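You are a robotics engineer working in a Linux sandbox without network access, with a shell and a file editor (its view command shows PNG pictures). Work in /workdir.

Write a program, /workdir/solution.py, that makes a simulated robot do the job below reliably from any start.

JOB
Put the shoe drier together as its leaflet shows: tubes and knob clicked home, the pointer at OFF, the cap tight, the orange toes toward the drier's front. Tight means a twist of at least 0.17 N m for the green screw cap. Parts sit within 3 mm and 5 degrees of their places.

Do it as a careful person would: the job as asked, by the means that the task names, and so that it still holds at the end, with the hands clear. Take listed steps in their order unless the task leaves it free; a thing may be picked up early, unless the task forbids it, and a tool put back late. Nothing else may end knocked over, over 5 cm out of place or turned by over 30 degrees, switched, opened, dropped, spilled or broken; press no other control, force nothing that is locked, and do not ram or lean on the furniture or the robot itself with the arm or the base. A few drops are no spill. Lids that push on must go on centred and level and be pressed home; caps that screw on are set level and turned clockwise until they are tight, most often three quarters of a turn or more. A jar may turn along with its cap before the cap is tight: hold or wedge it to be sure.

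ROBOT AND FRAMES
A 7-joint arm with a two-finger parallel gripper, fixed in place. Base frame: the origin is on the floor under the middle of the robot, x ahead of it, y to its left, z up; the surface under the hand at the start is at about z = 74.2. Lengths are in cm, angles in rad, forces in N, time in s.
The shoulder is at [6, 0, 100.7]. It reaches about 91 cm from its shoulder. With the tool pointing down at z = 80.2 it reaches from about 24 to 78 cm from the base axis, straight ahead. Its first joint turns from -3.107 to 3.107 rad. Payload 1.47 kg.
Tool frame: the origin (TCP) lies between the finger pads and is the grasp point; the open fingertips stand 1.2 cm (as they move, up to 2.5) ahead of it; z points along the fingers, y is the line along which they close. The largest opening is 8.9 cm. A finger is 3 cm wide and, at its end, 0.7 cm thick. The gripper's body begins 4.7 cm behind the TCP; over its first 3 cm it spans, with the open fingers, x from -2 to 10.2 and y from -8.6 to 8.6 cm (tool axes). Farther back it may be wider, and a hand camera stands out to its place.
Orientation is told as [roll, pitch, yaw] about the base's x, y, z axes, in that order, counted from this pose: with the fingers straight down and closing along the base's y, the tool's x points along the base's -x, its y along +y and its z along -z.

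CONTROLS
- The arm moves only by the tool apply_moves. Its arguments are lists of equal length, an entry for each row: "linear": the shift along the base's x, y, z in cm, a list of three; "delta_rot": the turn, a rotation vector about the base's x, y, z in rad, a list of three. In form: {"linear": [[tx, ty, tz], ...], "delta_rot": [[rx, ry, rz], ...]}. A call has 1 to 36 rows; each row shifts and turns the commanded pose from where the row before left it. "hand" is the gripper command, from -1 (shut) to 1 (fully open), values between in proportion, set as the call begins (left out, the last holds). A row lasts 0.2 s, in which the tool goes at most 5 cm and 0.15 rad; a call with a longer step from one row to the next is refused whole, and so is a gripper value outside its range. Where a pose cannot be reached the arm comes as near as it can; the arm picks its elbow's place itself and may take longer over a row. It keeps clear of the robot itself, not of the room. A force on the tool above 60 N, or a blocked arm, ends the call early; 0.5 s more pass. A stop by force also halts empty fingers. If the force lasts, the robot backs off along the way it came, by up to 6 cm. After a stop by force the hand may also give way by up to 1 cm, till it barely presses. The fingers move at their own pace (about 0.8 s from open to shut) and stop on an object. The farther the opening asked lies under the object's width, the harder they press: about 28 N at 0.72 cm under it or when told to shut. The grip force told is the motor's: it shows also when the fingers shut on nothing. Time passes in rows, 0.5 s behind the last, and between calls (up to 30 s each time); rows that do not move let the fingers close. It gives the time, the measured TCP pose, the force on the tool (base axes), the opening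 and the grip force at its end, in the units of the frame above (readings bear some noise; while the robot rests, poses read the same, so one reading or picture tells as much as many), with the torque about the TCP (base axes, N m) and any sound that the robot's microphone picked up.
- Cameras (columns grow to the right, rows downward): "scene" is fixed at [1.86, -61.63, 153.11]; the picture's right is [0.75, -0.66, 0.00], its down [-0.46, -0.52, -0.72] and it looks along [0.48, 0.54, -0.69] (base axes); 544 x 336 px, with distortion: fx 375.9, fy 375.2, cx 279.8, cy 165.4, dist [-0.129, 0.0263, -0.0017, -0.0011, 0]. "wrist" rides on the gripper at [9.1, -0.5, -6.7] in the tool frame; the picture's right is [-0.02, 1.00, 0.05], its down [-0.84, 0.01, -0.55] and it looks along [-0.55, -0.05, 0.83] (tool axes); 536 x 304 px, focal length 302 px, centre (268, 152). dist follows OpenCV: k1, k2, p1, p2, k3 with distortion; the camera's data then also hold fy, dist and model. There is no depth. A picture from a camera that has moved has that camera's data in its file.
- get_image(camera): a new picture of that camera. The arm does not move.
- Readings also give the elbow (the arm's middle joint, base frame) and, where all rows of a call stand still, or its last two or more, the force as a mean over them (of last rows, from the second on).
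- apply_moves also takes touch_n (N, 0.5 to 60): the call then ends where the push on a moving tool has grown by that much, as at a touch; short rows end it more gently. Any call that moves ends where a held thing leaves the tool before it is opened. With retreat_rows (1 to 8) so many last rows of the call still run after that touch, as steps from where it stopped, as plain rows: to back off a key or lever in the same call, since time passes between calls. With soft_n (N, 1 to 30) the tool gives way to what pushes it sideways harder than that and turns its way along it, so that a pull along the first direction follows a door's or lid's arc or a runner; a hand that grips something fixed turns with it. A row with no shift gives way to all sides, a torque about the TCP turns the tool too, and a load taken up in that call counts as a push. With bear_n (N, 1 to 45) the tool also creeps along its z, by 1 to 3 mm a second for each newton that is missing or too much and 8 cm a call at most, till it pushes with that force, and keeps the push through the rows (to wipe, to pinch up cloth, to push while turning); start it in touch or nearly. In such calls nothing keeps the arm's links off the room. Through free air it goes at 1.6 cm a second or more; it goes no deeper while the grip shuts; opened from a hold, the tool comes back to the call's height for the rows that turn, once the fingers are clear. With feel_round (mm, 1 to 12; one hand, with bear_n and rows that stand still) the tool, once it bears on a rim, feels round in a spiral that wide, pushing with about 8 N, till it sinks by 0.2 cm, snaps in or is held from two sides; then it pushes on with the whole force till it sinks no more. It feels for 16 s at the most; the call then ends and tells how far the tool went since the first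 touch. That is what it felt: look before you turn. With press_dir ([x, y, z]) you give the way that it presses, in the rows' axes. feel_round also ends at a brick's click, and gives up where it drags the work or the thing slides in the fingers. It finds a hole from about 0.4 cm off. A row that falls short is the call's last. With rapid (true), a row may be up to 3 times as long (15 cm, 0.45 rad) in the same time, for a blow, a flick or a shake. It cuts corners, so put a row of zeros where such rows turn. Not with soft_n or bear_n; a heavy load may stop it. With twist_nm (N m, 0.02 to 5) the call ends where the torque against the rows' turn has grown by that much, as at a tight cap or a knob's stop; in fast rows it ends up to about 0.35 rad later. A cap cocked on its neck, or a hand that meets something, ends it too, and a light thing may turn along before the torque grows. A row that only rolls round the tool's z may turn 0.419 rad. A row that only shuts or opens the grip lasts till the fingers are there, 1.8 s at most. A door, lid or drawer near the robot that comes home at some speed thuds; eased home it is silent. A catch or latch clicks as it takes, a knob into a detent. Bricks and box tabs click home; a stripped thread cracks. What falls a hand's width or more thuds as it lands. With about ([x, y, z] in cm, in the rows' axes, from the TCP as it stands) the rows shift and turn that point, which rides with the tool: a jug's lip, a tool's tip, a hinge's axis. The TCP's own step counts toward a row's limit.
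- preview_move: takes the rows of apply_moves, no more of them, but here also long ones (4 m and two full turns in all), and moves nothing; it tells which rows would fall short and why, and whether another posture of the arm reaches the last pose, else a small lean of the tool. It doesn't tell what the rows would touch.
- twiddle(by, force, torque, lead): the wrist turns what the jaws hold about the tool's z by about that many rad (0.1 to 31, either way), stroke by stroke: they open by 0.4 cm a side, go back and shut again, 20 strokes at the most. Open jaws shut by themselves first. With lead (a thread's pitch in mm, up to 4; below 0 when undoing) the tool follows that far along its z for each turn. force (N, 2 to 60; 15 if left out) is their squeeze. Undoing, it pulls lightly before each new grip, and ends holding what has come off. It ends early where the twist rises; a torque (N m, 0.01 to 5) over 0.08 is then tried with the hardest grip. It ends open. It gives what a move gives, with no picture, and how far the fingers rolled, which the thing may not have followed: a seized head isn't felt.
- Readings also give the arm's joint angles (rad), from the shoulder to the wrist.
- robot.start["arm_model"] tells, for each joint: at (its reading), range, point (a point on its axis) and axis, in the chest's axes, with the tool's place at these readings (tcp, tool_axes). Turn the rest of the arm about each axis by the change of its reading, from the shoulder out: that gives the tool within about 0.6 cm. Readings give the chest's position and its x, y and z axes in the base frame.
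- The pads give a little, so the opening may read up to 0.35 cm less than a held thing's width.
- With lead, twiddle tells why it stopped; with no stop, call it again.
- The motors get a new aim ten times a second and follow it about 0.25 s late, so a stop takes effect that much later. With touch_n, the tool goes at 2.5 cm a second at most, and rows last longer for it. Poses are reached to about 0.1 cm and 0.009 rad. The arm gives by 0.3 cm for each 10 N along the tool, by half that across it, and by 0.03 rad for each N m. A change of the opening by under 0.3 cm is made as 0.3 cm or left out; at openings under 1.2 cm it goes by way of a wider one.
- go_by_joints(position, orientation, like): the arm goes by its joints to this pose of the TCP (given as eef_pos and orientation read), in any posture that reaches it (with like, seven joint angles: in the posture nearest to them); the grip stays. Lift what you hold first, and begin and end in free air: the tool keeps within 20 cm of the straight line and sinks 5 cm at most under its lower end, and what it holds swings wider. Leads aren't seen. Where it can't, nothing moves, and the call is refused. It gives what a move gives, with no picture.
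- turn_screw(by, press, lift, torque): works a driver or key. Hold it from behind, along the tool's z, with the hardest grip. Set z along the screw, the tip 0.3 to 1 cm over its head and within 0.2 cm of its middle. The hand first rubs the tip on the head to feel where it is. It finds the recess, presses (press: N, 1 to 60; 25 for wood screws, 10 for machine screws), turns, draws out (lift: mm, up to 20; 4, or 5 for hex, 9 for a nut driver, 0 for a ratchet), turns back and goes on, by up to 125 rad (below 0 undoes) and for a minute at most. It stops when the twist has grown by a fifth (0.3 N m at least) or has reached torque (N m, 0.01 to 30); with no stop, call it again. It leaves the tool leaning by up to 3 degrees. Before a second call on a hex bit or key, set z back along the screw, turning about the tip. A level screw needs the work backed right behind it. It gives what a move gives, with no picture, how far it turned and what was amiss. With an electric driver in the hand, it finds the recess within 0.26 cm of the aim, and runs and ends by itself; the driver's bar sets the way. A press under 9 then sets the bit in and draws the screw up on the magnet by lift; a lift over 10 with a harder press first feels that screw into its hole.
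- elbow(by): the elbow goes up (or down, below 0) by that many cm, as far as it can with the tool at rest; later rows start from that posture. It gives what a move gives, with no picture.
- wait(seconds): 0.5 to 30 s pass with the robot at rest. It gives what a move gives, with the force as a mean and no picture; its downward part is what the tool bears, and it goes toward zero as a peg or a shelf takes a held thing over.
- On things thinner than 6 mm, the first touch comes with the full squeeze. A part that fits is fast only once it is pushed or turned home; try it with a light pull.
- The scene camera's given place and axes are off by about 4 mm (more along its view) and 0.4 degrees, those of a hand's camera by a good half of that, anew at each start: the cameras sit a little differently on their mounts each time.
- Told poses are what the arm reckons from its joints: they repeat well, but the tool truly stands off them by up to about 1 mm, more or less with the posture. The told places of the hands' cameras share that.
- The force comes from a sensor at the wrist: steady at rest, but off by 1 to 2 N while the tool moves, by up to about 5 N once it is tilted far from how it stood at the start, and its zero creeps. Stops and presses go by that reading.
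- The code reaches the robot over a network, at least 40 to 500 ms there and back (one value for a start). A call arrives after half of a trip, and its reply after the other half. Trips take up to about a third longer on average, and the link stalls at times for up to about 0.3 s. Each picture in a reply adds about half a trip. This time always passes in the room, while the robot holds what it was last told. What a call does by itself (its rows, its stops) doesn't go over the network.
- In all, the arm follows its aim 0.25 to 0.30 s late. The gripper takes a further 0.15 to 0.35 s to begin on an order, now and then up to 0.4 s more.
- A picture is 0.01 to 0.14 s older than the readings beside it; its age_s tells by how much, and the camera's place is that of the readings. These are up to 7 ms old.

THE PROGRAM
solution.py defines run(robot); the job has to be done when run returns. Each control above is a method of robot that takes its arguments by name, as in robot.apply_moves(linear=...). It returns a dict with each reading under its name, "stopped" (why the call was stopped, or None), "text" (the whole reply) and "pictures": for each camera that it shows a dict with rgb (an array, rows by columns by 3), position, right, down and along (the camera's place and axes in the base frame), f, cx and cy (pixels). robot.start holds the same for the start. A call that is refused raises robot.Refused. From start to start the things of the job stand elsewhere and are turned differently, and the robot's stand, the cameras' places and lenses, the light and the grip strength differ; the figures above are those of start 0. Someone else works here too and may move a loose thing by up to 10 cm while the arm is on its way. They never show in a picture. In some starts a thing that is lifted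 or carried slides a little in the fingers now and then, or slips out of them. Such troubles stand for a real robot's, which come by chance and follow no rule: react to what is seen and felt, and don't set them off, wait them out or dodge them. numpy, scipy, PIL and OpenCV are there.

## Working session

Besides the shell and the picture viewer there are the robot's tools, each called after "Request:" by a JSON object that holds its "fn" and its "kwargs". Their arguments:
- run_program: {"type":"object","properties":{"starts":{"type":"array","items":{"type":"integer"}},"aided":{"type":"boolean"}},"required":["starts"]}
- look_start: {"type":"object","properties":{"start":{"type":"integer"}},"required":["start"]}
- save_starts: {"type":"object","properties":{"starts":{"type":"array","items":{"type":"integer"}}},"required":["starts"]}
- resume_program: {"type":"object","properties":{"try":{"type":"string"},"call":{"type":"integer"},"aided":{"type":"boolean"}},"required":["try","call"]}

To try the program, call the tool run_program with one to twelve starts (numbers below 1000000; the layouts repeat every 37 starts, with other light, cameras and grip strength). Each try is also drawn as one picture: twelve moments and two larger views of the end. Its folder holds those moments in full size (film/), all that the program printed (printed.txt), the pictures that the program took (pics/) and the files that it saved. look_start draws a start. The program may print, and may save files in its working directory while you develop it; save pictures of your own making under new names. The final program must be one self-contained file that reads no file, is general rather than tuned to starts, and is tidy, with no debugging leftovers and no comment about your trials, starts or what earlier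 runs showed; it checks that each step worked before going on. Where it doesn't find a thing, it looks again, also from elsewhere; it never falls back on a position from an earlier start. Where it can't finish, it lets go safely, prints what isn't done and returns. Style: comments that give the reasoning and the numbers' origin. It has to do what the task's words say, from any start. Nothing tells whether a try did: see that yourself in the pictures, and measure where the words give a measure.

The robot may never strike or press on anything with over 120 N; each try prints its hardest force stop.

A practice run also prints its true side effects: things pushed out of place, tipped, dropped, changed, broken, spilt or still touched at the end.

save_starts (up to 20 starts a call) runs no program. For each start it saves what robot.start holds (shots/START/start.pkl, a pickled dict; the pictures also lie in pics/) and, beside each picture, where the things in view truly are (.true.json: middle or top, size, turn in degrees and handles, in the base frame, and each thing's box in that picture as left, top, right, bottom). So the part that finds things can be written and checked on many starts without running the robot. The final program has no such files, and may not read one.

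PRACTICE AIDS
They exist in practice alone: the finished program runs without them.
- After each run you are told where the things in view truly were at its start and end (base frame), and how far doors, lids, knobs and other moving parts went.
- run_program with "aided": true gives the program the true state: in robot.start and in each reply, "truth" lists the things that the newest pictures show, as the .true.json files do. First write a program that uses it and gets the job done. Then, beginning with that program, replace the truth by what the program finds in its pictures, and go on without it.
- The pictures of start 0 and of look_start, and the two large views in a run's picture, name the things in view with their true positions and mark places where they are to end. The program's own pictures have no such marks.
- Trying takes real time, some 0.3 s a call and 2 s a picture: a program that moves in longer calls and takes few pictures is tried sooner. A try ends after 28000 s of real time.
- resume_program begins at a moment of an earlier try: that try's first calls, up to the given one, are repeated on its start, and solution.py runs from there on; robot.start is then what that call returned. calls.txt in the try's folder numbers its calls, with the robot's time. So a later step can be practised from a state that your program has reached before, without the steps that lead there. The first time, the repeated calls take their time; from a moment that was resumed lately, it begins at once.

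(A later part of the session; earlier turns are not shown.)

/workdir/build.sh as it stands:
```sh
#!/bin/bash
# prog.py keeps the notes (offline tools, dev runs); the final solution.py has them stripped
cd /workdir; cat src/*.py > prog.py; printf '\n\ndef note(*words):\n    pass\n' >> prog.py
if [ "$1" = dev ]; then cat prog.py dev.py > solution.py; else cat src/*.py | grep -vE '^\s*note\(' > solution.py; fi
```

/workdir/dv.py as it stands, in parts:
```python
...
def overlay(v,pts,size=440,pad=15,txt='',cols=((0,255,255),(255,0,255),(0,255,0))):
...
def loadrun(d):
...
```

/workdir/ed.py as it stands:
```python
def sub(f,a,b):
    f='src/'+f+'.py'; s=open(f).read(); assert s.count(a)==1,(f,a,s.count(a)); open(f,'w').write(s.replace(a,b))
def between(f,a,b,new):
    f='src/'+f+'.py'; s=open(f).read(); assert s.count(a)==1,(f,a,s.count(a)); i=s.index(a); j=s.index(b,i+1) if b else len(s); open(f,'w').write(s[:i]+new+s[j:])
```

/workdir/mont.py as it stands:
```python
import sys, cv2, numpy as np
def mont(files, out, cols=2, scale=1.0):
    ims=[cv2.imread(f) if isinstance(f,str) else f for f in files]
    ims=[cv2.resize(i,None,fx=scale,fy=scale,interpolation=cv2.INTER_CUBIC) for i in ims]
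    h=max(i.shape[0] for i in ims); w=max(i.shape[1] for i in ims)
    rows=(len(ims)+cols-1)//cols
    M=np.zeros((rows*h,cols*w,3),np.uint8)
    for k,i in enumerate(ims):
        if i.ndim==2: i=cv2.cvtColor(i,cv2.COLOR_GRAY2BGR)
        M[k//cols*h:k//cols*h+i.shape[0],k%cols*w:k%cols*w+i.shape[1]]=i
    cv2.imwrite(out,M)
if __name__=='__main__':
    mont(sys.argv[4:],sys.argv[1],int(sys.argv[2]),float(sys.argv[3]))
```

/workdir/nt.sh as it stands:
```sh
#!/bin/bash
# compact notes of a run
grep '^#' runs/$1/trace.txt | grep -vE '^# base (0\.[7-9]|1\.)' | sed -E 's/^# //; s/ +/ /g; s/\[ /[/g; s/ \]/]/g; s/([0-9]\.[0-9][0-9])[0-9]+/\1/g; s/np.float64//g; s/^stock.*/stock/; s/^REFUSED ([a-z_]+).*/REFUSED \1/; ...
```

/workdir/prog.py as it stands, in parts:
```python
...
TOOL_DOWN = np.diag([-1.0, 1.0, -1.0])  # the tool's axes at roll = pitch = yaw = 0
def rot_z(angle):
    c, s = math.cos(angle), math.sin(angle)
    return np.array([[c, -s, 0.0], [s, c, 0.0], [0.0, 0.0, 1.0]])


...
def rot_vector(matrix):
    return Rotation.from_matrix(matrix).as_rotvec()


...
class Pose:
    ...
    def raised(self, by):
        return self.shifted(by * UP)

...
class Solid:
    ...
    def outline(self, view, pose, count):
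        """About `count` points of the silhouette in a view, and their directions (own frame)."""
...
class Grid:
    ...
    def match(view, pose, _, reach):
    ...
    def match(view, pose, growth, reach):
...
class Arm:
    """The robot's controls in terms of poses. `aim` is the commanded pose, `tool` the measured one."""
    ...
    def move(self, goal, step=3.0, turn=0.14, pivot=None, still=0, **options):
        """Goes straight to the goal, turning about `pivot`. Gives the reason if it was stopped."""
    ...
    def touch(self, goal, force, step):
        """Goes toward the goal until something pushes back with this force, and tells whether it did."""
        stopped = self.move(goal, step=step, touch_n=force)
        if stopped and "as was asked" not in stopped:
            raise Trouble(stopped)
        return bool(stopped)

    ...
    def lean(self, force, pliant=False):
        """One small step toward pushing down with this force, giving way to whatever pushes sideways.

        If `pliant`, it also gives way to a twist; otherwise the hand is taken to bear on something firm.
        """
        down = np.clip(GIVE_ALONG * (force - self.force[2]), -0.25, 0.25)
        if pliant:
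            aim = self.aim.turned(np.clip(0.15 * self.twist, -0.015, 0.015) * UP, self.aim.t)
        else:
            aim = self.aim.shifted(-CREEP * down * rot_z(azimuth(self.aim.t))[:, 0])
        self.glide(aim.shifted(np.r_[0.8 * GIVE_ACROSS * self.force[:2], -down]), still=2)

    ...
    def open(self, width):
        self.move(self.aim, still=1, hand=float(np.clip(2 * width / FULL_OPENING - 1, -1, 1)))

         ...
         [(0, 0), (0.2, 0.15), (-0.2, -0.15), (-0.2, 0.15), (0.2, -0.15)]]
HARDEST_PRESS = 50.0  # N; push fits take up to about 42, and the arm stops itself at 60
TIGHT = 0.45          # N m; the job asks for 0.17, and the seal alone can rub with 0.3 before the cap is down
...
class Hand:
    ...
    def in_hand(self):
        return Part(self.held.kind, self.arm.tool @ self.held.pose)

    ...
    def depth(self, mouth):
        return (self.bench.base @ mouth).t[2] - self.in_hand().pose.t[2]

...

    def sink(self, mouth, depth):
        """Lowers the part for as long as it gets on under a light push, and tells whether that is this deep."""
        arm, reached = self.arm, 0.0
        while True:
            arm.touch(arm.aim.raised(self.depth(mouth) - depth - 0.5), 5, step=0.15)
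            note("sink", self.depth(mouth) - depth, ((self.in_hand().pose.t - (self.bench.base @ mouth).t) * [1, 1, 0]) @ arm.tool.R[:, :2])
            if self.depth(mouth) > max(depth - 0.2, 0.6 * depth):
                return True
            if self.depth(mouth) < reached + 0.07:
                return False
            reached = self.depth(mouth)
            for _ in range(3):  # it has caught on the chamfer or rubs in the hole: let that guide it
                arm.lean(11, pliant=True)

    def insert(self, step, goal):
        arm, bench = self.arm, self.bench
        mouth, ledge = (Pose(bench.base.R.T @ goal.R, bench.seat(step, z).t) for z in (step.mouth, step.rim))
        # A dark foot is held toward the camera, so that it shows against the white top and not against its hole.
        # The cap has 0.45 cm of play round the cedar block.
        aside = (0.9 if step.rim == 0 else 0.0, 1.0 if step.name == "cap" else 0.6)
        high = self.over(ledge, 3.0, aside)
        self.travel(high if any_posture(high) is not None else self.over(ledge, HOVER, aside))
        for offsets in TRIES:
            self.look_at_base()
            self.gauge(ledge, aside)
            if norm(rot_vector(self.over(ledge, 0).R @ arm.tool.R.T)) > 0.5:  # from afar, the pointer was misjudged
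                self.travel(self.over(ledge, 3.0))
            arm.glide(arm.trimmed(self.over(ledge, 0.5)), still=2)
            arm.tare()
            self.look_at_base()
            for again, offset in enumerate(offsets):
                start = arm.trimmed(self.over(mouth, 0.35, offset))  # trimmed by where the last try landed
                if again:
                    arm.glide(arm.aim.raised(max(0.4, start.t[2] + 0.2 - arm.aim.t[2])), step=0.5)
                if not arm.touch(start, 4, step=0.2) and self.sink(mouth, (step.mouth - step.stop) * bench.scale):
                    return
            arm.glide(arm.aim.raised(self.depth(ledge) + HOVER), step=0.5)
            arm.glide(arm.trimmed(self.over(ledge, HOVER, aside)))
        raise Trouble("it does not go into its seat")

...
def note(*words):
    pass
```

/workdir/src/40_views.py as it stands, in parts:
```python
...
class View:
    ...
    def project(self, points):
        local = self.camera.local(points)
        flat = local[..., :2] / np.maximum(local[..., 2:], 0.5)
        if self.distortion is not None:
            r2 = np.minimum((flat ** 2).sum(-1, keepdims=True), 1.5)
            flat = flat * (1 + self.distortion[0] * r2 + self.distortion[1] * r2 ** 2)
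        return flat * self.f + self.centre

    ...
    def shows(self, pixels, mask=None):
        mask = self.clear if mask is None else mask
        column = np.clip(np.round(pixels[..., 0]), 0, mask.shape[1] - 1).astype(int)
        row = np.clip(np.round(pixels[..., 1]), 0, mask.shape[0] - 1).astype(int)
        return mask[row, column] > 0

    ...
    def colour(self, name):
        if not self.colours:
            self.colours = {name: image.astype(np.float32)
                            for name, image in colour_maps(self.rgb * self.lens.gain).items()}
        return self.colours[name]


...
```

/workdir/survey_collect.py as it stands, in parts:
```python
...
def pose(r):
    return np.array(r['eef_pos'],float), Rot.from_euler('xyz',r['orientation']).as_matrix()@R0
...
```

```bash
cd /workdir && cat dv.py dev.py; cat src/80_grasps.py
```

```text
from prog import *
import pickle,glob,time,json,sys
from mont import mont
np.set_printoptions(precision=3,suppress=True,linewidth=200)
def overlay(v,pts,size=440,pad=15,txt='',cols=((0,255,255),(255,0,255),(0,255,0))):
    if not isinstance(pts,list): pts=[pts]
    U=[v.project(p) for p in pts]; u=np.concatenate(U).clip(0,[535,303]); lo=np.maximum(u.min(0).astype(int)-pad,0); hi=u.max(0).astype(int)+pad
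    im=v.raw[lo[1]:hi[1],lo[0]:hi[0],::-1]; z=size/max(im.shape)
    im=cv2.resize(im,None,fx=z,fy=z,interpolation=cv2.INTER_CUBIC)
    for u,c in zip(U,cols):
        for q in (u-lo+.5)*z-.5: cv2.circle(im,(int(q[0]*16),int(q[1]*16)),12,c,-1,cv2.LINE_AA,4)
    cv2.putText(im,txt,(3,14),0,.5,(0,0,255),1)
    return im
def load(f):
    L=pickle.load(open(f,'rb')); lens=Lens(); e,R,t,k=pickle.load(open(f[:-7]+'cal.pkl','rb')); lens.error=e
    V=[View(p,lens,tool_pose(r),r['gripper_width']) for _,p,r,_ in L]
    balance(V,Pose(R,t),k)
    T={}
    for l in L:
        for x in l[3]: T[x['name'],tuple(x['centre'])]=x
    return V,lens,Pose(R,t),k,list(T.values())
NAMES={'cedar scent block':'cedar','air filter':'filter','black timer knob':'knob','green screw cap':'cap','short air tube':'short tube','long air tube':'long tube','blue glove nozzle':'blue nozzle','orange shoe nozzle':'orange nozzle'}
def truepose(t,k):
    R=rot_z(np.radians(t['yaw'])); c=np.r_[t['centre'][:2],t['foot_top_z'][0]]
    if 'orange' in t['name']: c+=R@[0,1.25*k,0]
    return Pose(R,c)
class Rec: pass
def loadrun(d):
    L=pickle.load(open(f'runs/{d}/log.pkl','rb')); lens=Lens(); e=[l['lens'] for l in L if l['lens']][-1]; lens.error,lens.gain=e; out=[]
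    k=[l['base'][2] for l in L if l['base']][-1]; K={n:Kind(n,k) for n in SECTIONS}
    for i,l in enumerate(L):
        r=Rec(); p=dict(l['pic']); p['rgb']=cv2.imdecode(p['rgb'],1); r.i=i; r.n=l['n']; r.k=k; r.K=K; r.reading=l['reading']; r.truth=l['truth']
        r.v=View(p,Lens()) if p['rgb'].shape[0]==336 else View(p,lens,camera_pose(p)@camera_pose(L[0]['pic']).inverse()@tool_pose(L[0]['reading']),l['reading']['gripper_width'])
        r.held=l['held'] and Part(K[l['held'][0]],Pose(*l['held'][1:])); r.base=l['base'] and Pose(*l['base'][:2]); r.parts=[Part(K[n],Pose(R,t)) for n,R,t in l['parts'] or []]
        out.append(r)
    return out
def rebuild(d,sel,upset=(),R=None):
    R=R or loadrun(d); rs=R[sel]; r=rs[-1]; r=r if r.base else [x for x in R if x.base][0]; b=Bench(r.base,r.k)
    for s in STEPS:
        if any(k.name==s.name and norm(r.base.local(p.t)[:2]-np.array(s.place)*r.k)<0.5 for k,p in r.parts): b.fitted[s]=s.home
    V=[x.v for x in rs if x.v.tool is not None]
    b.find_parts(V,[s for s in STEPS if s not in b.fitted],set(upset)); b.map_clutter(V)
    a=Arm.__new__(Arm); a.eye=R[0].v; a.mount=a.eye.tool.inverse()@a.eye.told; a.joints=np.array(rs[-1].reading['joint angles'])
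    return b,a,V
def planview(b,z=5,lo=(-10,-60),hi=(100,90)):
    im=np.zeros((int((hi[1]-lo[1])*z),int((hi[0]-lo[0])*z),3),np.uint8); o=b.obstacles()
    for p,be in sorted(zip(o.points.tolist(),o.berth),key=lambda t:t[0][2]):
        h=int(60+(p[2]-b.table)*6.5); cv2.circle(im,(int((p[0]-lo[0])*z),int((p[1]-lo[1])*z)),3 if be else 1,(0,h//2,h) if be else (h,h,0),-1)
    return im


# ======== dev hooks ========
import pickle as _pk, traceback as _tb, time as _tm
np.set_printoptions(precision=3, suppress=True, linewidth=220)
_LOG = []; _TXT = []; _ST = {}
_SKIP = ('time','eef_pos','orientation','wrist_force','torque','gripper_width','grasp_force','joint angles','elbow','chest position','chest axes',"joints allow a turn about the tool's z of",'mean force','stopped','stops so far')
def note(*w):
    _TXT.append('# ' + ' '.join('%.3f' % x if isinstance(x, (float, np.floating)) else str(x) for x in w))
class _Spy:
    def __init__(s, r): s._r = r; s.start = r.start; s.Refused = r.Refused; s.last = r.start; s.n = 0
    def __getattr__(s, name):
        def call(**kw):
            try: r = getattr(s._r, name)(**kw)
            except s._r.Refused as e:
                _TXT.append('# REFUSED %s %s %s' % (name, e, kw if name != 'apply_moves' else '')); raise
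            s.n += 1
            if name == 'get_image':
                j = _ST.get('job'); b = j and j.bench
                p = dict(r['pictures'][kw['camera']]); p['rgb'] = cv2.imencode('.png', p['rgb'])[1]
                _LOG.append(dict(n=s.n, pic=p, reading={k: v for k, v in s.last.items() if k not in ('pictures', 'truth')}, truth=r.get('truth'),
                                 held=j and j.hand and j.hand.held and (j.hand.held.kind.name, j.hand.held.pose.R, j.hand.held.pose.t), base=b and (b.base.R, b.base.t, b.scale),
                                 parts=b and [(k.name, q.R, q.t) for k, q in b.parts()], lens=j and (j.arm.lens.error.copy(), j.arm.lens.gain.copy())))
                _TXT.append('  %d look[%d]' % (s.n, len(_LOG) - 1))
            elif 'eef_pos' in r:
                s.last = r
                ex = [l for l in r['text'].split('\n') if l.split(':')[0] not in _SKIP and not l.startswith('stopped')]
                _TXT.append('  %d %s %s t=%s p=%s o=%s F=%s mF=%s T=%s w=%s j7=%s ez=%s %s %s' % (s.n, name[:5], {k: v for k, v in kw.items() if np.ndim(v) == 0}, r['time'], r['eef_pos'], r['orientation'], r['wrist_force'], r.get('mean force'), r['torque'], r['gripper_width'], r['joint angles'][6], r['elbow'][2], (r['stopped'] or '')[:110], ex or ''))
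            return r
        return call
_run = run; _init = Job.__init__
def _i(self, robot):
    _init(self, robot); _ST['job'] = self
Job.__init__ = _i
def run(robot):
    t0 = _tm.process_time()
    try: _run(_Spy(robot))
    except Exception: print(_tb.format_exc()[-700:]); _TXT.append(_tb.format_exc())
    note('cpu', _tm.process_time() - t0)
    open('trace.txt', 'w').write('\n'.join(_TXT) + '\n'); _pk.dump(_LOG, open('log.pkl', 'wb'))
# ---------------------------------------------------------------------------------------------
# Choosing grasps
# ---------------------------------------------------------------------------------------------

# Ways to hold each part, the best first: the axis along which the fingers close, the y and z of the
# point that lies between the pads, and how far the fingertips reach past that point.
GRIPS = {
    "cedar": [("any", 0, 3.1, 0.6), ("any", 0, 2.2, 1.0)],
    "filter": [("x", 0, 5.4, 0.8), ("y", 0, 5.4, 0.8), ("y", 0, 3.2, 1.2)],
    "knob": [("any", 0, 1.05, 0.6), ("any", 0, 1.45, 0.4), ("any", 0, 0.3, 0.4)],
    "cap": [("any", 0, 1.8, 0.8), ("any", 0, 0.9, 0.8)],
    "short tube": [("y", 0, 5.8, 1.4), ("x", 0, 5.8, 1.4)],
    "long tube": [("y", 0, 10.8, 1.4), ("x", 0, 10.8, 1.4)],
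    "blue nozzle": [("y", 0, 5.2, 1.6), ("x", 0, 5.2, 1.6)],
    "orange nozzle": [("x", -1.0, 5.8, 1.6), ("y", 0, 1.3, 0.8), ("x", -2.3, 7.3, 1.0)],
}
# Under this height on the part the fingers would meet the base, the neck or the tube when it is home.
LOWEST_FINGER = {"cedar": 2.45, "filter": 4.3, "knob": 0.4, "cap": 0.6, "short tube": 2.9, "long tube": 2.9,
                 "blue nozzle": 0.3, "orange nozzle": 0.3}
HOVER = 1.2  # cm between a part and its seat, at least, when the hand arrives: the part may have slid
PLAY = 2.2   # cm by which the fingers open wider than a part to take it
RELEASE = 1.0  # and to let it go; more could brush a neighbour
STEEPEST = 1.35  # rad from the vertical; slanted farther, the wrist comes too near the table

# `hold` is the tool's pose in the part's frame; `back` is the way along the fingers that frees them of
# the part, and `lift` the way up that frees the part of a pocket.
Grasp = namedtuple("Grasp", "cost hold lean width opening back lift")
Plan = namedtuple("Plan", "cost part grasp pick_joints goal")


def fingertips(hold, width):
    return hold(box_corners(finger_boxes(width)[[0, 4]]))


def grasps(part, scale, floor):
    """The ways to take a part as it lies on its floor."""
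    kind, pose = part
    fallen, lift = pose.tilt > 0.3, max(3.0, floor + 1.5 - pose.t[2])
    level = math.atan2(pose.R[2, 1], pose.R[2, 0]) if abs(pose.R[2, 2]) < 0.95 else 0.0
    yaws = {"y": [0, math.pi], "x": [math.pi / 2, -math.pi / 2], "any": level + np.radians(range(0, 360, 30))}
    found = []
    for rank, (axis, y, z, past) in enumerate(GRIPS[kind.name]):
        # A slanted finger's low corner clears the floor only if the part lies near that corner.
        pads = [(0.0, past * scale), *itertools.product((0.6, -0.6, 1.1, -1.1), (0.7, 0.3) if fallen else (0.5,))]
        pads += [(0.0, 0.3), (1.1, 0.0), (-1.1, 0.0)] if fallen else []
        for yaw, lean in itertools.product(yaws[axis], np.radians(np.arange(-180, 180, 5 if fallen else 7.5))):
            axes = rot_z(yaw) @ rot_y(lean) @ TOOL_DOWN
            slant = math.acos(np.clip(-(pose.R @ axes)[2, 2], -1, 1))
            if slant > (STEEPEST if fallen else 1.1) or abs((pose.R @ axes)[2, 1]) > 0.35:
                continue
            for aside, depth in pads:
                tips = Pose(axes, scale * np.array([0, y, z]) + axes @ [aside, 0, depth])
                skin = tips.local(kind.skin)
                between = skin[(np.abs(skin[:, 0]) < 1.5) & (skin[:, 2] < 0.05)]
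                if len(between) < 4 or pose(tips.t)[2] - 1.5 * math.sin(slant) < floor:
                    continue
                width = 2 * np.abs(between[between[:, 2] > -3.8, 1]).max(initial=0.5)
                opening = min(FULL_OPENING, 2 * np.abs(between[:, 1]).max() + PLAY)
                hold = tips.backed(tip_ahead(width))
                if (lowest(pose @ hold, width, opening) > floor
                        and box_distance(hold.local(kind.skin), BODY_BOXES).min() > 0.3):
                    cost = 2 * rank + 2.5 * abs(aside) + 8 * max(0.0, 0.5 - depth) + (slant if fallen else 4 * slant)
                    found.append(Grasp(cost, hold, lean, width, opening, 1.2 - between[:, 2].min(), lift))
    return found


def way_to_take(obstacles, pose, grasp):
    tool = pose @ grasp.hold
    return obstacles.corridor([tool.backed(grasp.back + 1), tool, tool.raised(grasp.lift)], grasp.opening)


def choose(options, obstacles, part, goals, joints):
    """The cheapest Plan whose grasp is free at the part and at one of the goals, or None.

    goals(grasp) gives (cost, pose of the part, height from which it comes down).
    """
    best = None
    for grasp in options:
        if best and grasp.cost > best.cost:
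            break
        targets = goals(grasp)
        pick = targets and way_to_take(obstacles, part.pose, grasp)
        for extra, goal, drop in targets if pick else ():
            cost = grasp.cost + pick[0] + extra + 0.1 * abs(pick[1][6] - joints[6])
            tool = goal @ grasp.hold
            if best and cost > best.cost:
                continue
            place = obstacles.corridor([tool.raised(drop), tool, tool.backed(grasp.back)], grasp.width + RELEASE)
            if place:
                cost += place[0] + 0.1 * abs(pick[1][6] - place[1][6])
                if best is None or cost < best.cost:
                    best = Plan(cost, part, grasp, pick[1], goal)
    return best


def fitting_goals(arm, bench, step):
    """For choose(): the ways round in which a grasp can bring the step's part to its seat."""
    kind, seat = bench.kinds[step.name], bench.base @ bench.seat(step, step.stop)
    drop = (step.rim - step.stop) * bench.scale + HOVER
    turns = kind.twins if kind.two_way else [0]
    rims = bench.base(BASE_RIMS[0][::8] * bench.scale)

    def goals(grasp):
        if (abs(grasp.lean) > (0.01 if kind.round else 0.55)
                or fingertips(grasp.hold, grasp.width)[:, 2].min() < LOWEST_FINGER[kind.name] * bench.scale):
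            return []
        found = []
        for goal in (seat.turned(turn * UP, seat.t) for turn in turns):
            tool = goal.raised(drop) @ grasp.hold
            if arm.would_see(tool, goal.raised(drop).t):  # lining up needs the part's foot and the base in view
                seen = np.mean([arm.would_see(tool, point) for point in rims])
                found.append((3 * max(0.0, 0.7 - seen), goal, drop))
        return found

    return goals


def shortfall(kind, rest, grasp):
    """How far over this resting pose the grasp has to let the part go, as a fingertip meets the mat first.
    A squat part may fall a few mm; None if it is more."""
    tool = rest @ grasp.hold
    if -tool.R[2, 2] < math.cos(STEEPEST) or abs(tool.R[2, 1]) > 0.35:
        return None
    fall = max(0.0, -lowest(tool, grasp.width, grasp.opening))
    return fall if fall <= (0.35 if kind.round else 0.0) else None


def resting_goals(bench, part, state):
    """For choose(): free places on the mat at which a grasp can put a part UPRIGHT, or else LYING in such a
    way that a second grasp can stand it up."""
    kind, obstacles = part.kind, bench.obstacles(but=part)
    free = [(cost, Pose(rot_z(azimuth(spot) + yaw), spot)) for cost, spot in bench.free_spots(part.pose.t, obstacles)
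            for yaw in np.radians(range(0, 360, 45))]
    # From its back, the orange nozzle needs more of a turn than the hand has room for. Let go a little short of
    # upright, it rights itself.
    tilts = (0.0, 0.1, 0.2, 0.3) if kind.name == "orange nozzle" else (0.0,)
    uprights = [(20 * tilt, kind.resting(rot([-tilt, 0, 0]))) for tilt in tilts]
    rests = [(rest, [(cost + extra, place) for cost, place in free]) for extra, rest in uprights if state == UPRIGHT]
    for rest in kind.attitudes(LYING) if state == LYING else ():
        seconds = [grasp._replace(cost=grasp.cost + extra) for grasp in grasps(Part(kind, rest), bench.scale, 0.0)
                   for extra, upright in uprights if shortfall(kind, upright, grasp) is not None]
        onward = {}  # the best second grasp for each way that the hand can be turned
        for grasp in sorted(seconds, key=lambda g: g.cost):
            if len(onward) < 8:
                onward.setdefault(grasp.hold.R.tobytes(), grasp)
        usable = [(cost, place, next((g for g in onward.values() if way_to_take(obstacles, place @ rest, g)), None))
                  for cost, place in free]
        places = [(cost + grasp.cost, place) for cost, place, grasp in usable if grasp]
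        rests += [(kind.resting(rest.R @ rot_z(turn)), places) for turn in kind.twins]

    def goals(grasp):
        falls = [shortfall(kind, rest, grasp) for rest, _ in rests]
        return [(cost + 8 * fall, place @ rest, 2.0) for (rest, places), fall in zip(rests, falls) if fall is not None
                for cost, place in places]

    return goals


def drag_plan(bench, part):
    """For a hemmed-in part: the pose and joints with the shut fingertips on its back, and the shift that
    draws it into the open. None if there is no room even for that."""
    obstacles, skin, middle = bench.obstacles(but=part), part.pose(part.kind.skin), part.pose(part.kind.middle)
    back = np.r_[middle[:2], skin[norm((skin - middle)[:, :2]) < 2.4, 2].max()]
    walls = cKDTree(obstacles.points[obstacles.points[:, 2] > skin[:, 2].min() + 0.5, :2])
    options = []
    for heading, length in itertools.product(np.radians(range(0, 360, 20)), (3.0, 6.0)):
        shift = length * rot_z(heading)[:, 0]
        gaps = [walls.query((skin + share * shift)[:, :2])[0].min() for share in np.linspace(0, 1, 7)]
        floor = bench.floor(middle + shift)
        if (min(gaps) < min(gaps[0], 1.0) or floor != bench.floor_under(part)
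                or floor == bench.table and not FINE.value(bench.mat, middle + 1.5 * shift)):
            continue
        for lean, turn in itertools.product((0.0, 0.25, 0.5, 0.75), np.radians(range(0, 360, 90))):
            axes = rot_z(heading) @ rot_y(lean) @ rot_z(turn) @ TOOL_DOWN
            tips = fingertips(Pose(axes, np.zeros(3)), 0.0)
            tool = Pose(axes, back - tips[tips[:, 2] < tips[:, 2].min() + 0.01].mean(0))
            options.append((2 * lean - min(gaps[-1], 5.0), tool, shift))
    for _, tool, shift in sorted(options, key=lambda option: option[0]):
        way = obstacles.corridor([tool.raised(HOVER), tool, tool.shifted(shift)], 0.0)
        if way:
            return tool, way[1], shift
    return None


def pressing_pose(top, obstacles, tool, spins):
    """An upright pose, or nearly so, with the shut fingertips on this point, and its joints.

    Under load the hand creeps outward. On a part that `spins`, the fingertips' edge is therefore laid along
    that way, so that the creep points at the part's axis.
    """
    options = []
    for lean, turn in itertools.product((0.0, 0.15, 0.3), np.radians(range(-180, 180, 15))):
        pose = Pose(rot_z(azimuth(top)) @ rot_y(-lean) @ rot_z(turn) @ TOOL_DOWN, top).backed(tip_ahead(0))
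        way = obstacles.corridor([pose.raised(HOVER), pose], 0.0)
        if way:
            cost = way[0] + 10 * lean + 0.15 * norm(rot_vector(pose.R @ tool.R.T)) + 4 * spins * abs(math.sin(turn))
            options.append((cost, pose, way[1]))
    if not options:
        raise Trouble("there is no room to press it home")
    return min(options, key=lambda option: option[0])[1:]
```

```bash
cd /workdir && cat > t48.py <<'E'
from dv import *
R=loadrun(sys.argv[1]); ims=[]
for i in map(int,sys.argv[2:]):
    r=R[i]; v=r.v; k,h=r.held; p=v.tool@h
    pts=p(k.outline(v,p,120)[0])
    print(i,h.t,rot_vector(p.R@rot_z(-p.yaw)), v.tool.t)
    ims.append(overlay(v,[pts],size=600,pad=25,txt=str(i)))
mont(ims,'v/a.png',2,1.0)
E
python3 t48.py 019_start128 27 29 31 32
```

```text
27 [0.005 0.    7.4  ] [ 0.001 -0.001 -0.   ] [45.641 44.505 91.029]
29 [-0.109  0.016  8.072] [-0.002 -0.     0.   ] [44.455 44.622 89.157]
31 [-0.109  0.016  8.072] [-0. -0.  0.] [45.62  44.675 89.297]
32 [-0.13   0.023  8.1  ] [ 0.002 -0.004 -0.   ] [44.595 44.719 89.264]
```

View /workdir/v/a.png

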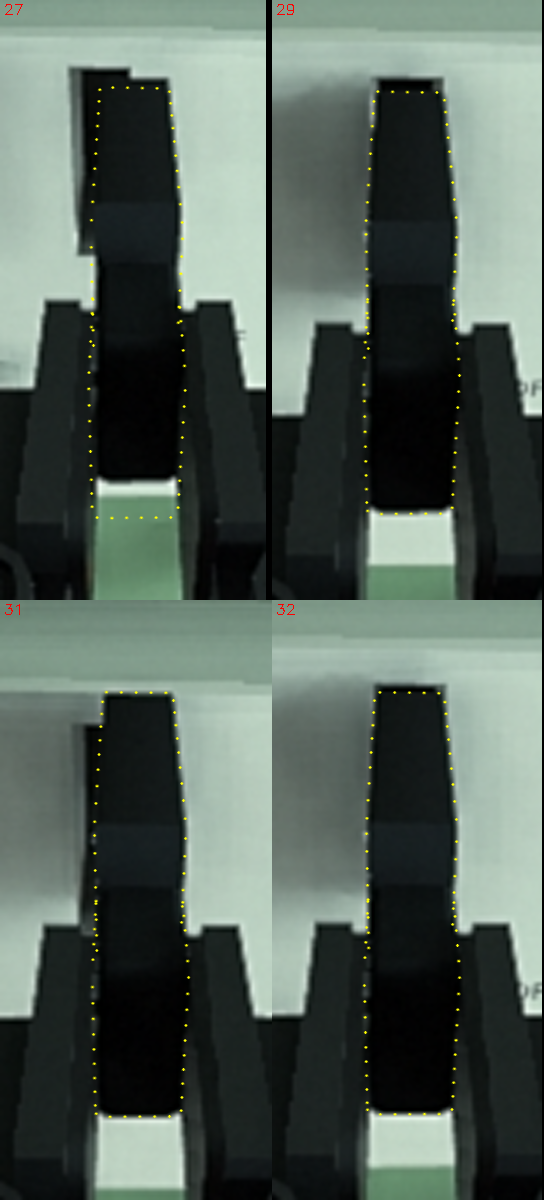

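```bash
cd /workdir && for r in runs/01[6-9]_start*; do b=$(basename $r); [ -f $r/trace.txt ] && echo -n "$b " && ./nt.sh $b | grep -E '^PLAN filter' | tr '|' '\n' | grep -E '^(sink|touch|held)' | sed -E 's/sink (-?[0-9.]+) \[([-.0-9]+) .*/\1(\2)/; s/held \[[^]]*\] \[[^]]*\]/h/; s/touch/t/' | head -16 | tr '\n' ' ' && echo; done
```

```text
016_start19 
016_start20 
016_start26 
016_start30 
016_start33 
017_start19 
017_start20 
017_start29 
017_start33 
018_start111 t -.06 h -.04 -3.51(-.09) -1.49(-.09) -.00(.00) 
018_start112 t -.05 h -.00 .01(.07) 
018_start113 t -.02 h -.02 -3.54(-.01) -.01(-.01) 
018_start114 t -.03 h -.02 -4.08(-.) -1.24(-.00) -.46(.01) -.01(.00) 
018_start115 t -.02 h -.00 -.00(.01) 
018_start116 t .00 h -.02 -3.49(.00) -.03(.03) 
018_start117 t -.09 h -.00 -3.64(.02) -.08(.07) 
018_start118 t -.06 h .00 .00(.04) 
018_start119 t -.04 h -.02 -.04(-.05) 
018_start120 t -.08 h -.03 -3.96(-.04) -1.33(-.02) -.03(.02) 
018_start121 t -.06 h -.03 -.57(.03) .26(-.00) 
018_start122 t -.06 h .01 -.02(.05) 
019_start123 t -.07 h -.02 -3.98(.09) -3.98(.11) -.32(-.06) -.00(-.07) 
019_start124 t -.04 h .00 -.00(.00) 
019_start125 t -.00 h .00 -3.59(.04) .03(.04) 
019_start126 t -.06 h -.02 -3.76(.12) -.03(-.05) 
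019_start127 t -.12 h -.04 -4.05(.06) -4.00(.03) -2.06(.00) -1.49(.00) -1.25(.00) -.96(.02) -.87(.04) -.41(.04) -.04(.05) 
019_start128 t .67 h -.01 -4.12(.14) -4.10(.14) -4.02(-.14) -3.71(-.14) -3.64(-.16) -3.44(-.15) -3.39(-.14) -3.98(-.12) -3.73(-.15) -3.68(-.09) -3.97(-.16) -3.64(-.13) -3.59(-.12) t .02 
019_start129 t -.06 h .03 -.80(.14) -.26(.10) -.02(.07) 
019_start130 t -.03 h -.01 -3.60(.01) -.02(-.07) 
019_start131 t .22 h -.03 -3.46(.00) -1.19(.00) -1.15(.02) -3.42(-.01) -1.94(.02) -1.68(.00) -1.27(.02) -.93(.01) -.69(.03) -.04(.07) 
019_start132 t .49 h -.03 -3.88(-.00) -.81(-.07) -.00(-.06) 
019_start133 t -.01 h .00 -3.72(.04) -3.29(.02) -.69(.03) .00(.01) 
019_start134 t -.05 h -.03 -3.64(-.03) -.99(.01) -.03(.01) 
```

```bash
cd /workdir; sed -n 95,106p runs/019_start128/calls.txt; cat src/10_geometry.py | sed -n 1,93p
```

```text
95 153.2 s apply_moves
96 154.4 s apply_moves
97 155.7 s apply_moves
98 156.9 s apply_moves
99 158.4 s apply_moves
100 159.7 s apply_moves
101 160.9 s apply_moves
102 162.1 s apply_moves
103 163.7 s apply_moves
104 165.0 s apply_moves
105 166.2 s apply_moves
106 167.4 s apply_moves
import itertools
import math
import re
from collections import namedtuple

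import cv2
import numpy as np
from scipy import ndimage
from scipy.spatial import ConvexHull, cKDTree
from scipy.spatial.transform import Rotation
from scipy.stats import theilslopes

cv2.setNumThreads(1)  # processor time passes in the room, so idle worker threads only cost


class Trouble(Exception):
    """A step did not work; the text says what was seen or felt."""


# ---------------------------------------------------------------------------------------------
# Geometry (cm, rad)
# ---------------------------------------------------------------------------------------------

UP = np.array([0.0, 0.0, 1.0])
TOOL_DOWN = np.diag([-1.0, 1.0, -1.0])  # the tool's axes at roll = pitch = yaw = 0


def rot_z(angle):
    c, s = math.cos(angle), math.sin(angle)
    return np.array([[c, -s, 0.0], [s, c, 0.0], [0.0, 0.0, 1.0]])


def rot_y(angle):
    c, s = math.cos(angle), math.sin(angle)
    return np.array([[c, 0.0, s], [0.0, 1.0, 0.0], [-s, 0.0, c]])


def rot(vector):
    return cv2.Rodrigues(np.asarray(vector, float))[0]


def rot_vector(matrix):
    return Rotation.from_matrix(matrix).as_rotvec()


def norm(v):
    return np.linalg.norm(v, axis=-1)


def unit(v):
    return v / np.maximum(norm(v), 1e-9)[..., None]


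class Pose:
    """A rigid frame: the columns of R are its axes, t is its origin."""

    def __init__(self, R, t):
        self.R, self.t = np.asarray(R, float), np.asarray(t, float)

    def __matmul__(self, other):
        return Pose(self.R @ other.R, self.R @ other.t + self.t)

    def __call__(self, points):
        return np.asarray(points) @ self.R.T + self.t

    def local(self, points):
        return (np.asarray(points) - self.t) @ self.R

    def inverse(self):
        return Pose(self.R.T, -self.t @ self.R)

    def shifted(self, by):
        return Pose(self.R, self.t + by)

    def raised(self, by):
        return self.shifted(by * UP)

    def backed(self, by):
        return self.shifted(-by * self.R[:, 2])

    def turned(self, vector, pivot):
        turn = rot(vector)
        return Pose(turn @ self.R, turn @ (self.t - pivot) + pivot)

    @property
    def yaw(self):
        return math.atan2(self.R[1, 0], self.R[0, 0])

    @property
    def tilt(self):
        return math.acos(min(1.0, max(-1.0, self.R[2, 2])))
```

```bash
cd /workdir && cat > x1.py <<'E'


def run(robot):
    np.set_printoptions(precision=2, suppress=True, linewidth=200)
    arm = Arm(robot)
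    z0 = arm.tool.t[2]
    def show(tag):
        R = arm.tool.R
        print(tag, round(z0 - arm.tool.t[2], 2), arm.force @ R, round(arm.twist, 2), rot_vector(R @ (rot_z(-2.557) @ TOOL_DOWN).T) @ R * 100, (arm.stopped or '')[:60])
    for b in (8, 14, 20):
        arm.move(arm.aim, still=14, bear_n=b, soft_n=1.5)
        show('bear %d' % b)
        arm.aim = arm.tool
E
cat prog.py x1.py > solution.py
```

```text
(no output)
```

Request:
{"fn": "resume_program", "kwargs": {"try": "019_start128", "call": 95, "aided": true}}

```text
start 128: the program ran to its end; ended at 164 s after 4 calls; force stops 0; side effects: dry filter is still touched; picture: runs/020_start128/film.png
truly, at the start (base frame, cm): shoe drier base middle [41.0, 42.3, 78.1], turned -56.0 degrees; orange shoe nozzle middle [0.7, 65.7, 78.8], turned -137.0 degrees; blue glove nozzle middle [30.7, 72.0, 78.6], turned 104.0 degrees; orange shoe nozzle middle [33.4, 25.0, 78.8], turned 67.0 degrees; blue glove nozzle middle [62.1, 36.6, 78.6], turned -49.0 degrees; air filter middle [45.5, 12.3, 78.4], turned 130.0 degrees; cedar scent block middle [2.9, 43.8, 76.3], turned -66.0 degrees; long air tube middle [18.6, 68.4, 82.6], turned 139.0 degrees; short air tube middle [26.7, 61.5, 80.0], turned 139.0 degrees; long air tube middle [59.9, 24.3, 82.6], turned 130.0 degrees; short air tube middle [66.7, 16.1, 80.0], turned 127.0 degrees; green screw cap middle [12.1, 46.5, 77.9], turned -47.0 degrees; black timer knob middle [50.1, 3.5, 77.4], turned 100.0 degrees; packing insert middle [55.8, 14.0, 75.4], turned -50.0 degrees
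truly, at the end (base frame, cm): shoe drier base middle [41.0, 42.3, 78.1], turned -56.0 degrees; orange shoe nozzle middle [0.7, 65.7, 78.8], turned -137.0 degrees; blue glove nozzle middle [30.7, 72.0, 78.6], turned 104.0 degrees; orange shoe nozzle middle [33.4, 25.0, 78.8], turned 67.0 degrees; blue glove nozzle middle [62.1, 36.6, 78.6], turned -49.0 degrees; air filter middle [44.5, 44.7, 80.7], turned 124.0 degrees; cedar scent block middle [36.5, 43.1, 81.1], turned -120.0 degrees; long air tube middle [18.6, 68.4, 82.6], turned 139.0 degrees; short air tube middle [26.7, 61.5, 80.0], turned 139.0 degrees; long air tube middle [59.9, 24.3, 82.6], turned 130.0 degrees; short air tube middle [66.7, 16.1, 80.0], turned 127.0 degrees; green screw cap middle [12.1, 46.5, 77.9], turned -47.0 degrees; black timer knob middle [50.1, 3.5, 77.4], turned 100.0 degrees; shoe drier leaflet middle [58.4, 62.9, 87.6], turned -37.0 degrees; packing insert middle [16.3, 57.6, 75.4], turned -41.0 degrees; packing insert middle [55.8, 14.0, 75.4], turned -50.0 degrees
truly, parts that move: card box left lid wing turns from 90 (shut) to 0 (open) degrees: 0 at the start, 0 to 0 on the way, 0 at the end; card box left back ear turns from 90 (shut) to 0 (open) degrees: 0 at the start, 0 to 0 on the way, 0 at the end; card box lid turns from 90 (shut) to 0 (open) degrees: 0 at the start, 0 to 0 on the way, 0 at the end; card box lid flap turns from 90 (shut) to 0 (open) degrees: 0 at the start, 0 to 0 on the way, 0 at the end
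bear 8 0.02 [-1.11  0.   -7.17] 0.02 [ 0.2  0.2 -0.2] 
bear 14 0.24 [ -0.85   0.24 -12.69] 0.0 [ 0.2  0.2 -0.2] 
bear 20 2.7 [ -0.48   0.24 -13.71] 0.01 [ 0.2 -0.  -0.2]
```

```bash
cd /workdir && cat > t49.py <<'E'
import sys,glob,re,collections
for pre in sys.argv[1:]:
  for f in sorted(glob.glob(f'runs/{pre}_start*/trace.txt')):
    cur=None; out=[]
    for l in open(f):
        if l.startswith('# PLAN'):
            cur=[re.match(r'# PLAN ([a-z ]+) [TF]',l).group(1)]; out.append(cur)
        m=re.match(r'# sink (\S+)',l)
        if m and cur: cur.append(round(float(m.group(1)),2))
    o=[c for c in out if c[0]!='filter' and len(c)>1 and (len(c)>3 or c[-1]<-0.12)]
    if o: print(f[5:-10],o)
E
python3 t49.py 018 019 | cut -c1-330; grep -h '^# top' runs/01[89]*/trace.txt | awk '{printf "%.1f\n",$3}' | sort -n | uniq -c
```

```text
018_start114 [['cap', -0.13]]
018_start116 [['cedar', -1.99, -1.93, -0.0]]
018_start122 [['blue nozzle', -0.67, -0.67, -0.66, -0.65, -0.65, -0.64, -0.46, -0.45, -0.92, -0.91, -0.94, -0.94, -0.96, -0.95, -1.09, -1.08, -1.99, -0.81, -0.81, -1.46, -0.79, -0.81, -0.83, -0.82, -1.86, -0.8, -0.79]]
019_start124 [['short tube', -2.21, -2.19, 0.0], ['orange nozzle', -1.46, -1.37, 0.03]]
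019_start126 [['orange nozzle', -1.39, -1.38, -1.35, 0.02], ['orange nozzle', -1.42, -1.32, -0.0]]
      3 -0.7
      6 -0.6
      5 -0.1
      9 -0.0
     22 0.0
     54 0.1
     41 0.2
      5 0.3
      2 0.4
```

```bash
cd /workdir && cat > /tmp/e.py <<'E'
from ed import *
between('88_hand','    def sink(self','    def insert(self','''    def sink(self, mouth, depth):
        """Lowers the part for as long as it gets on, and tells whether that is this deep."""
        arm, reached, pushes = self.arm, 0.0, list(PUSHES)
        enough = max(depth - 0.2, 0.6 * depth)
        while True:
            arm.touch(arm.aim.raised(self.depth(mouth) - depth - 0.5), 5, step=0.15)
            note("sink", self.depth(mouth) - depth, ((self.in_hand().pose.t - (self.bench.base @ mouth).t) * [1, 1, 0]) @ arm.tool.R[:, :2], pushes[0])
            gain, reached = self.depth(mouth) - reached, self.depth(mouth)
            if reached > enough:
                return True
            if gain < CHAMFER < reached and len(pushes) > 1:  # it is in the hole, and merely tight
                pushes.pop(0)
            elif gain < 0.07:
                return False
            for _ in range(pushes[0] // 3):  # the chamfer or the hole guides it; each step adds some 3 N
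                if self.depth(mouth) < enough:
                    arm.lean(pushes[0], pliant=True)

''')
sub('88_hand','HARDEST_PRESS = 50.0','''CHAMFER = 0.3         # cm; a part that has sunk deeper is past its seat's mouth
PUSHES = 11, 18, 25   # N; the filter has so little play that it may rub with 15
HARDEST_PRESS = 50.0''')
sub('60_arm','np.clip(0.15 * self.twist','np.clip(0.08 * self.twist')
E
python3 /tmp/e.py 2>&1 || (cp /tmp/e.py e_.py && python3 e_.py); ./build.sh dev
cat > t50.py <<'E'
from dv import *
R=loadrun('019_start128'); P=np.array([25.4,35.0,77.6])
ims=[];ids=[]
for r in R[36:80]:
    v=r.v
    if v.tool is not None and v.shows(v.project(P[None]))[0]:
        ids.append(r.i)
        u=v.project(P).astype(int); lo=np.clip(u-60,0,[536-120,304-120])
        a=v.raw[lo[1]:lo[1]+120,lo[0]:lo[0]+120,::-1]; c=np.uint8(255*v.colour('grey'))[lo[1]:lo[1]+120,lo[0]:lo[0]+120]
        im=cv2.resize(np.hstack([a,np.dstack([c]*3)]),None,fx=1.6,fy=1.6); cv2.putText(im,str(r.i),(3,14),0,.5,(0,0,255),1); ims.append(im)
print(ids); mont(ims[:9],'v/a.png',3,1.0)
E
python3 t50.py; grep -n -A42 'def colour' src/40_views.py | head -70
```

```text
[44, 45, 48, 49, 50, 51, 52, 53, 64, 66, 67]
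22:def colour_maps(rgb):
23-    """How much (0 to 1) each pixel of a white-balanced picture looks like each material.
24-
25-    The logarithms of red / green and blue / green hardly change with shade or exposure. Typical values:
26-    blue (-0.65, 0.5), green (-0.7, -0.4), orange (0.6, -0.7), cedar and cardboard (0.2, -0.25),
27-    the mat (-0.22, -0.1), dark plastic (-0.03, 0.07).
28-    """
29-    soft = cv2.GaussianBlur(rgb, (0, 0), 0.7) + 8  # the offset calms the grain in black areas
30-    red, blue = np.log(soft[..., 0] / soft[..., 1]), np.log(soft[..., 2] / soft[..., 1])
31-    light = soft.mean(2) / soft.mean()
32-    warm, green = 0.6 * red - 0.8 * blue, -0.85 * red - 0.52 * blue
33-    grey = ramp(np.hypot(red + 0.02, blue - 0.07), 0.3, 0.2) * ramp(warm, 0.12, 0.04) * ramp(green, 0.15, 0.08)
34-    glare = ramp(soft.max(2), 175, 240)  # near white, the camera washes colours out
35-    faded, paled = 1 - 0.75 * glare, 1 - 0.5 * glare
36-    sheen = 0.6 * ramp(blue, 0.03, 0.08)  # a lit face of dark plastic keeps its bluish tint, which white things lack
37-    return {
38-        "blue": (ramp((0.6 * blue - 0.8 * red) / faded, 0.28, 0.48) * ramp(blue / faded, 0.1, 0.2)
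39-                 * ramp(red / faded, -0.1, -0.2)),
40-        "green": ramp(green / paled, 0.36, 0.52) * ramp(blue / paled, -0.1, -0.2) * ramp(red / paled, -0.15, -0.3),
41-        "orange": ramp(warm / faded, 0.38, 0.58) * ramp(red / faded, 0.18, 0.3) * ramp(blue / faded, -0.2, -0.3),
42-        "wood": (ramp(warm, 0.06, 0.16) * ramp(warm, 0.8, 0.6) * ramp(red, 0.0, 0.08) * ramp(blue, 0.0, -0.06)
43-                 * ramp(blue + 1.3 * red, -0.38, -0.25)),
44-        "dark": np.maximum(grey * ramp(light - sheen, 1.15, 0.8), ramp(light, 0.3, 0.2)),
45-        "grey": np.maximum(grey, ramp(light, 0.3, 0.2)),
46-        "mat": ramp(green, 0.06, 0.12) * ramp(green, 0.55, 0.45) * ramp(blue, 0.16, 0.08) * ramp(red, 0.0, -0.06),
47-        "pale": ramp(np.hypot(red, blue), 0.25, 0.18) * ramp(light, 0.45, 0.6),
48-    }
49-
50-
51-def camera_pose(picture):
52-    return Pose(np.array([picture["right"], picture["down"], picture["along"]]).T, picture["position"])
53-
54-
55-class View:
56-    """One picture, with the tool's pose and opening if it is the hand camera's."""
57-
58-    def __init__(self, picture, lens, tool=None, opening=None):
59-        self.raw, self.lens, self.tool = picture["rgb"], lens, tool
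60-        self.rgb = self.raw.astype(np.float32)
61-        self.grey = self.rgb.mean(2)
62-        self.faintest = 2 + 2.5 * np.median(norm(np.diff(self.rgb, axis=1)))  # a weaker edge may be mere grain
63-        self.told, self.f = camera_pose(picture), picture["f"]
64-        self.centre = np.array([picture["cx"], picture["cy"]]) - 0.5  # pixel centres are whole numbers
--
113:    def colour(self, name):
114-        if not self.colours:
115-            self.colours = {name: image.astype(np.float32)
116-                            for name, image in colour_maps(self.rgb * self.lens.gain).items()}
117-        return self.colours[name]
118-
119-
120-def find_edges(image, at, normals, reach, sign, least):
121-    """Searches along each normal for a step of at least `least` per pixel. `sign` tells whether a
122-    one-channel image rises or falls there. Gives the offsets (sub-pixel) and where one was found."""
123-    steps = np.arange(-reach - 1, reach + 1.01, 0.25)
124-    profile = sample(image, at[:, None] + steps[:, None] * normals[:, None], cv2.INTER_CUBIC)
125-    slope = profile[:, 4:] - profile[:, :-4]
126-    slope = norm(slope) if slope.ndim == 3 else slope * np.reshape(sign, (-1, 1))
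127-    before, here, after, steps = slope[:, :-2], slope[:, 1:-1], slope[:, 2:], steps[3:-3]
128-    peak = (here >= before) & (here > after) & (here > least)
129-    best = np.arange(len(at)), np.argmax(peak * np.sqrt(np.abs(here)) * np.exp(-0.5 * (steps / reach) ** 2), 1)
130-    bend = np.minimum(before[best] - 2 * here[best] + after[best], -1e-6)
131-    return steps[best[1]] + 0.125 * np.clip((before[best] - after[best]) / bend, -1, 1), peak[best]
132-
133-
134-# One view's evidence: points of the model (its own frame), the pixels at which their edges were
135-# found, the edges' normals, and how many points were looked for.
136-Matches = namedtuple("Matches", "view points pixels normals sought")
137-Fit = namedtuple("Fit", "pose growth support count")
138-EDGE_NOISE = 1.0  # px; more than one edge point's own noise, since neighbours err together
```

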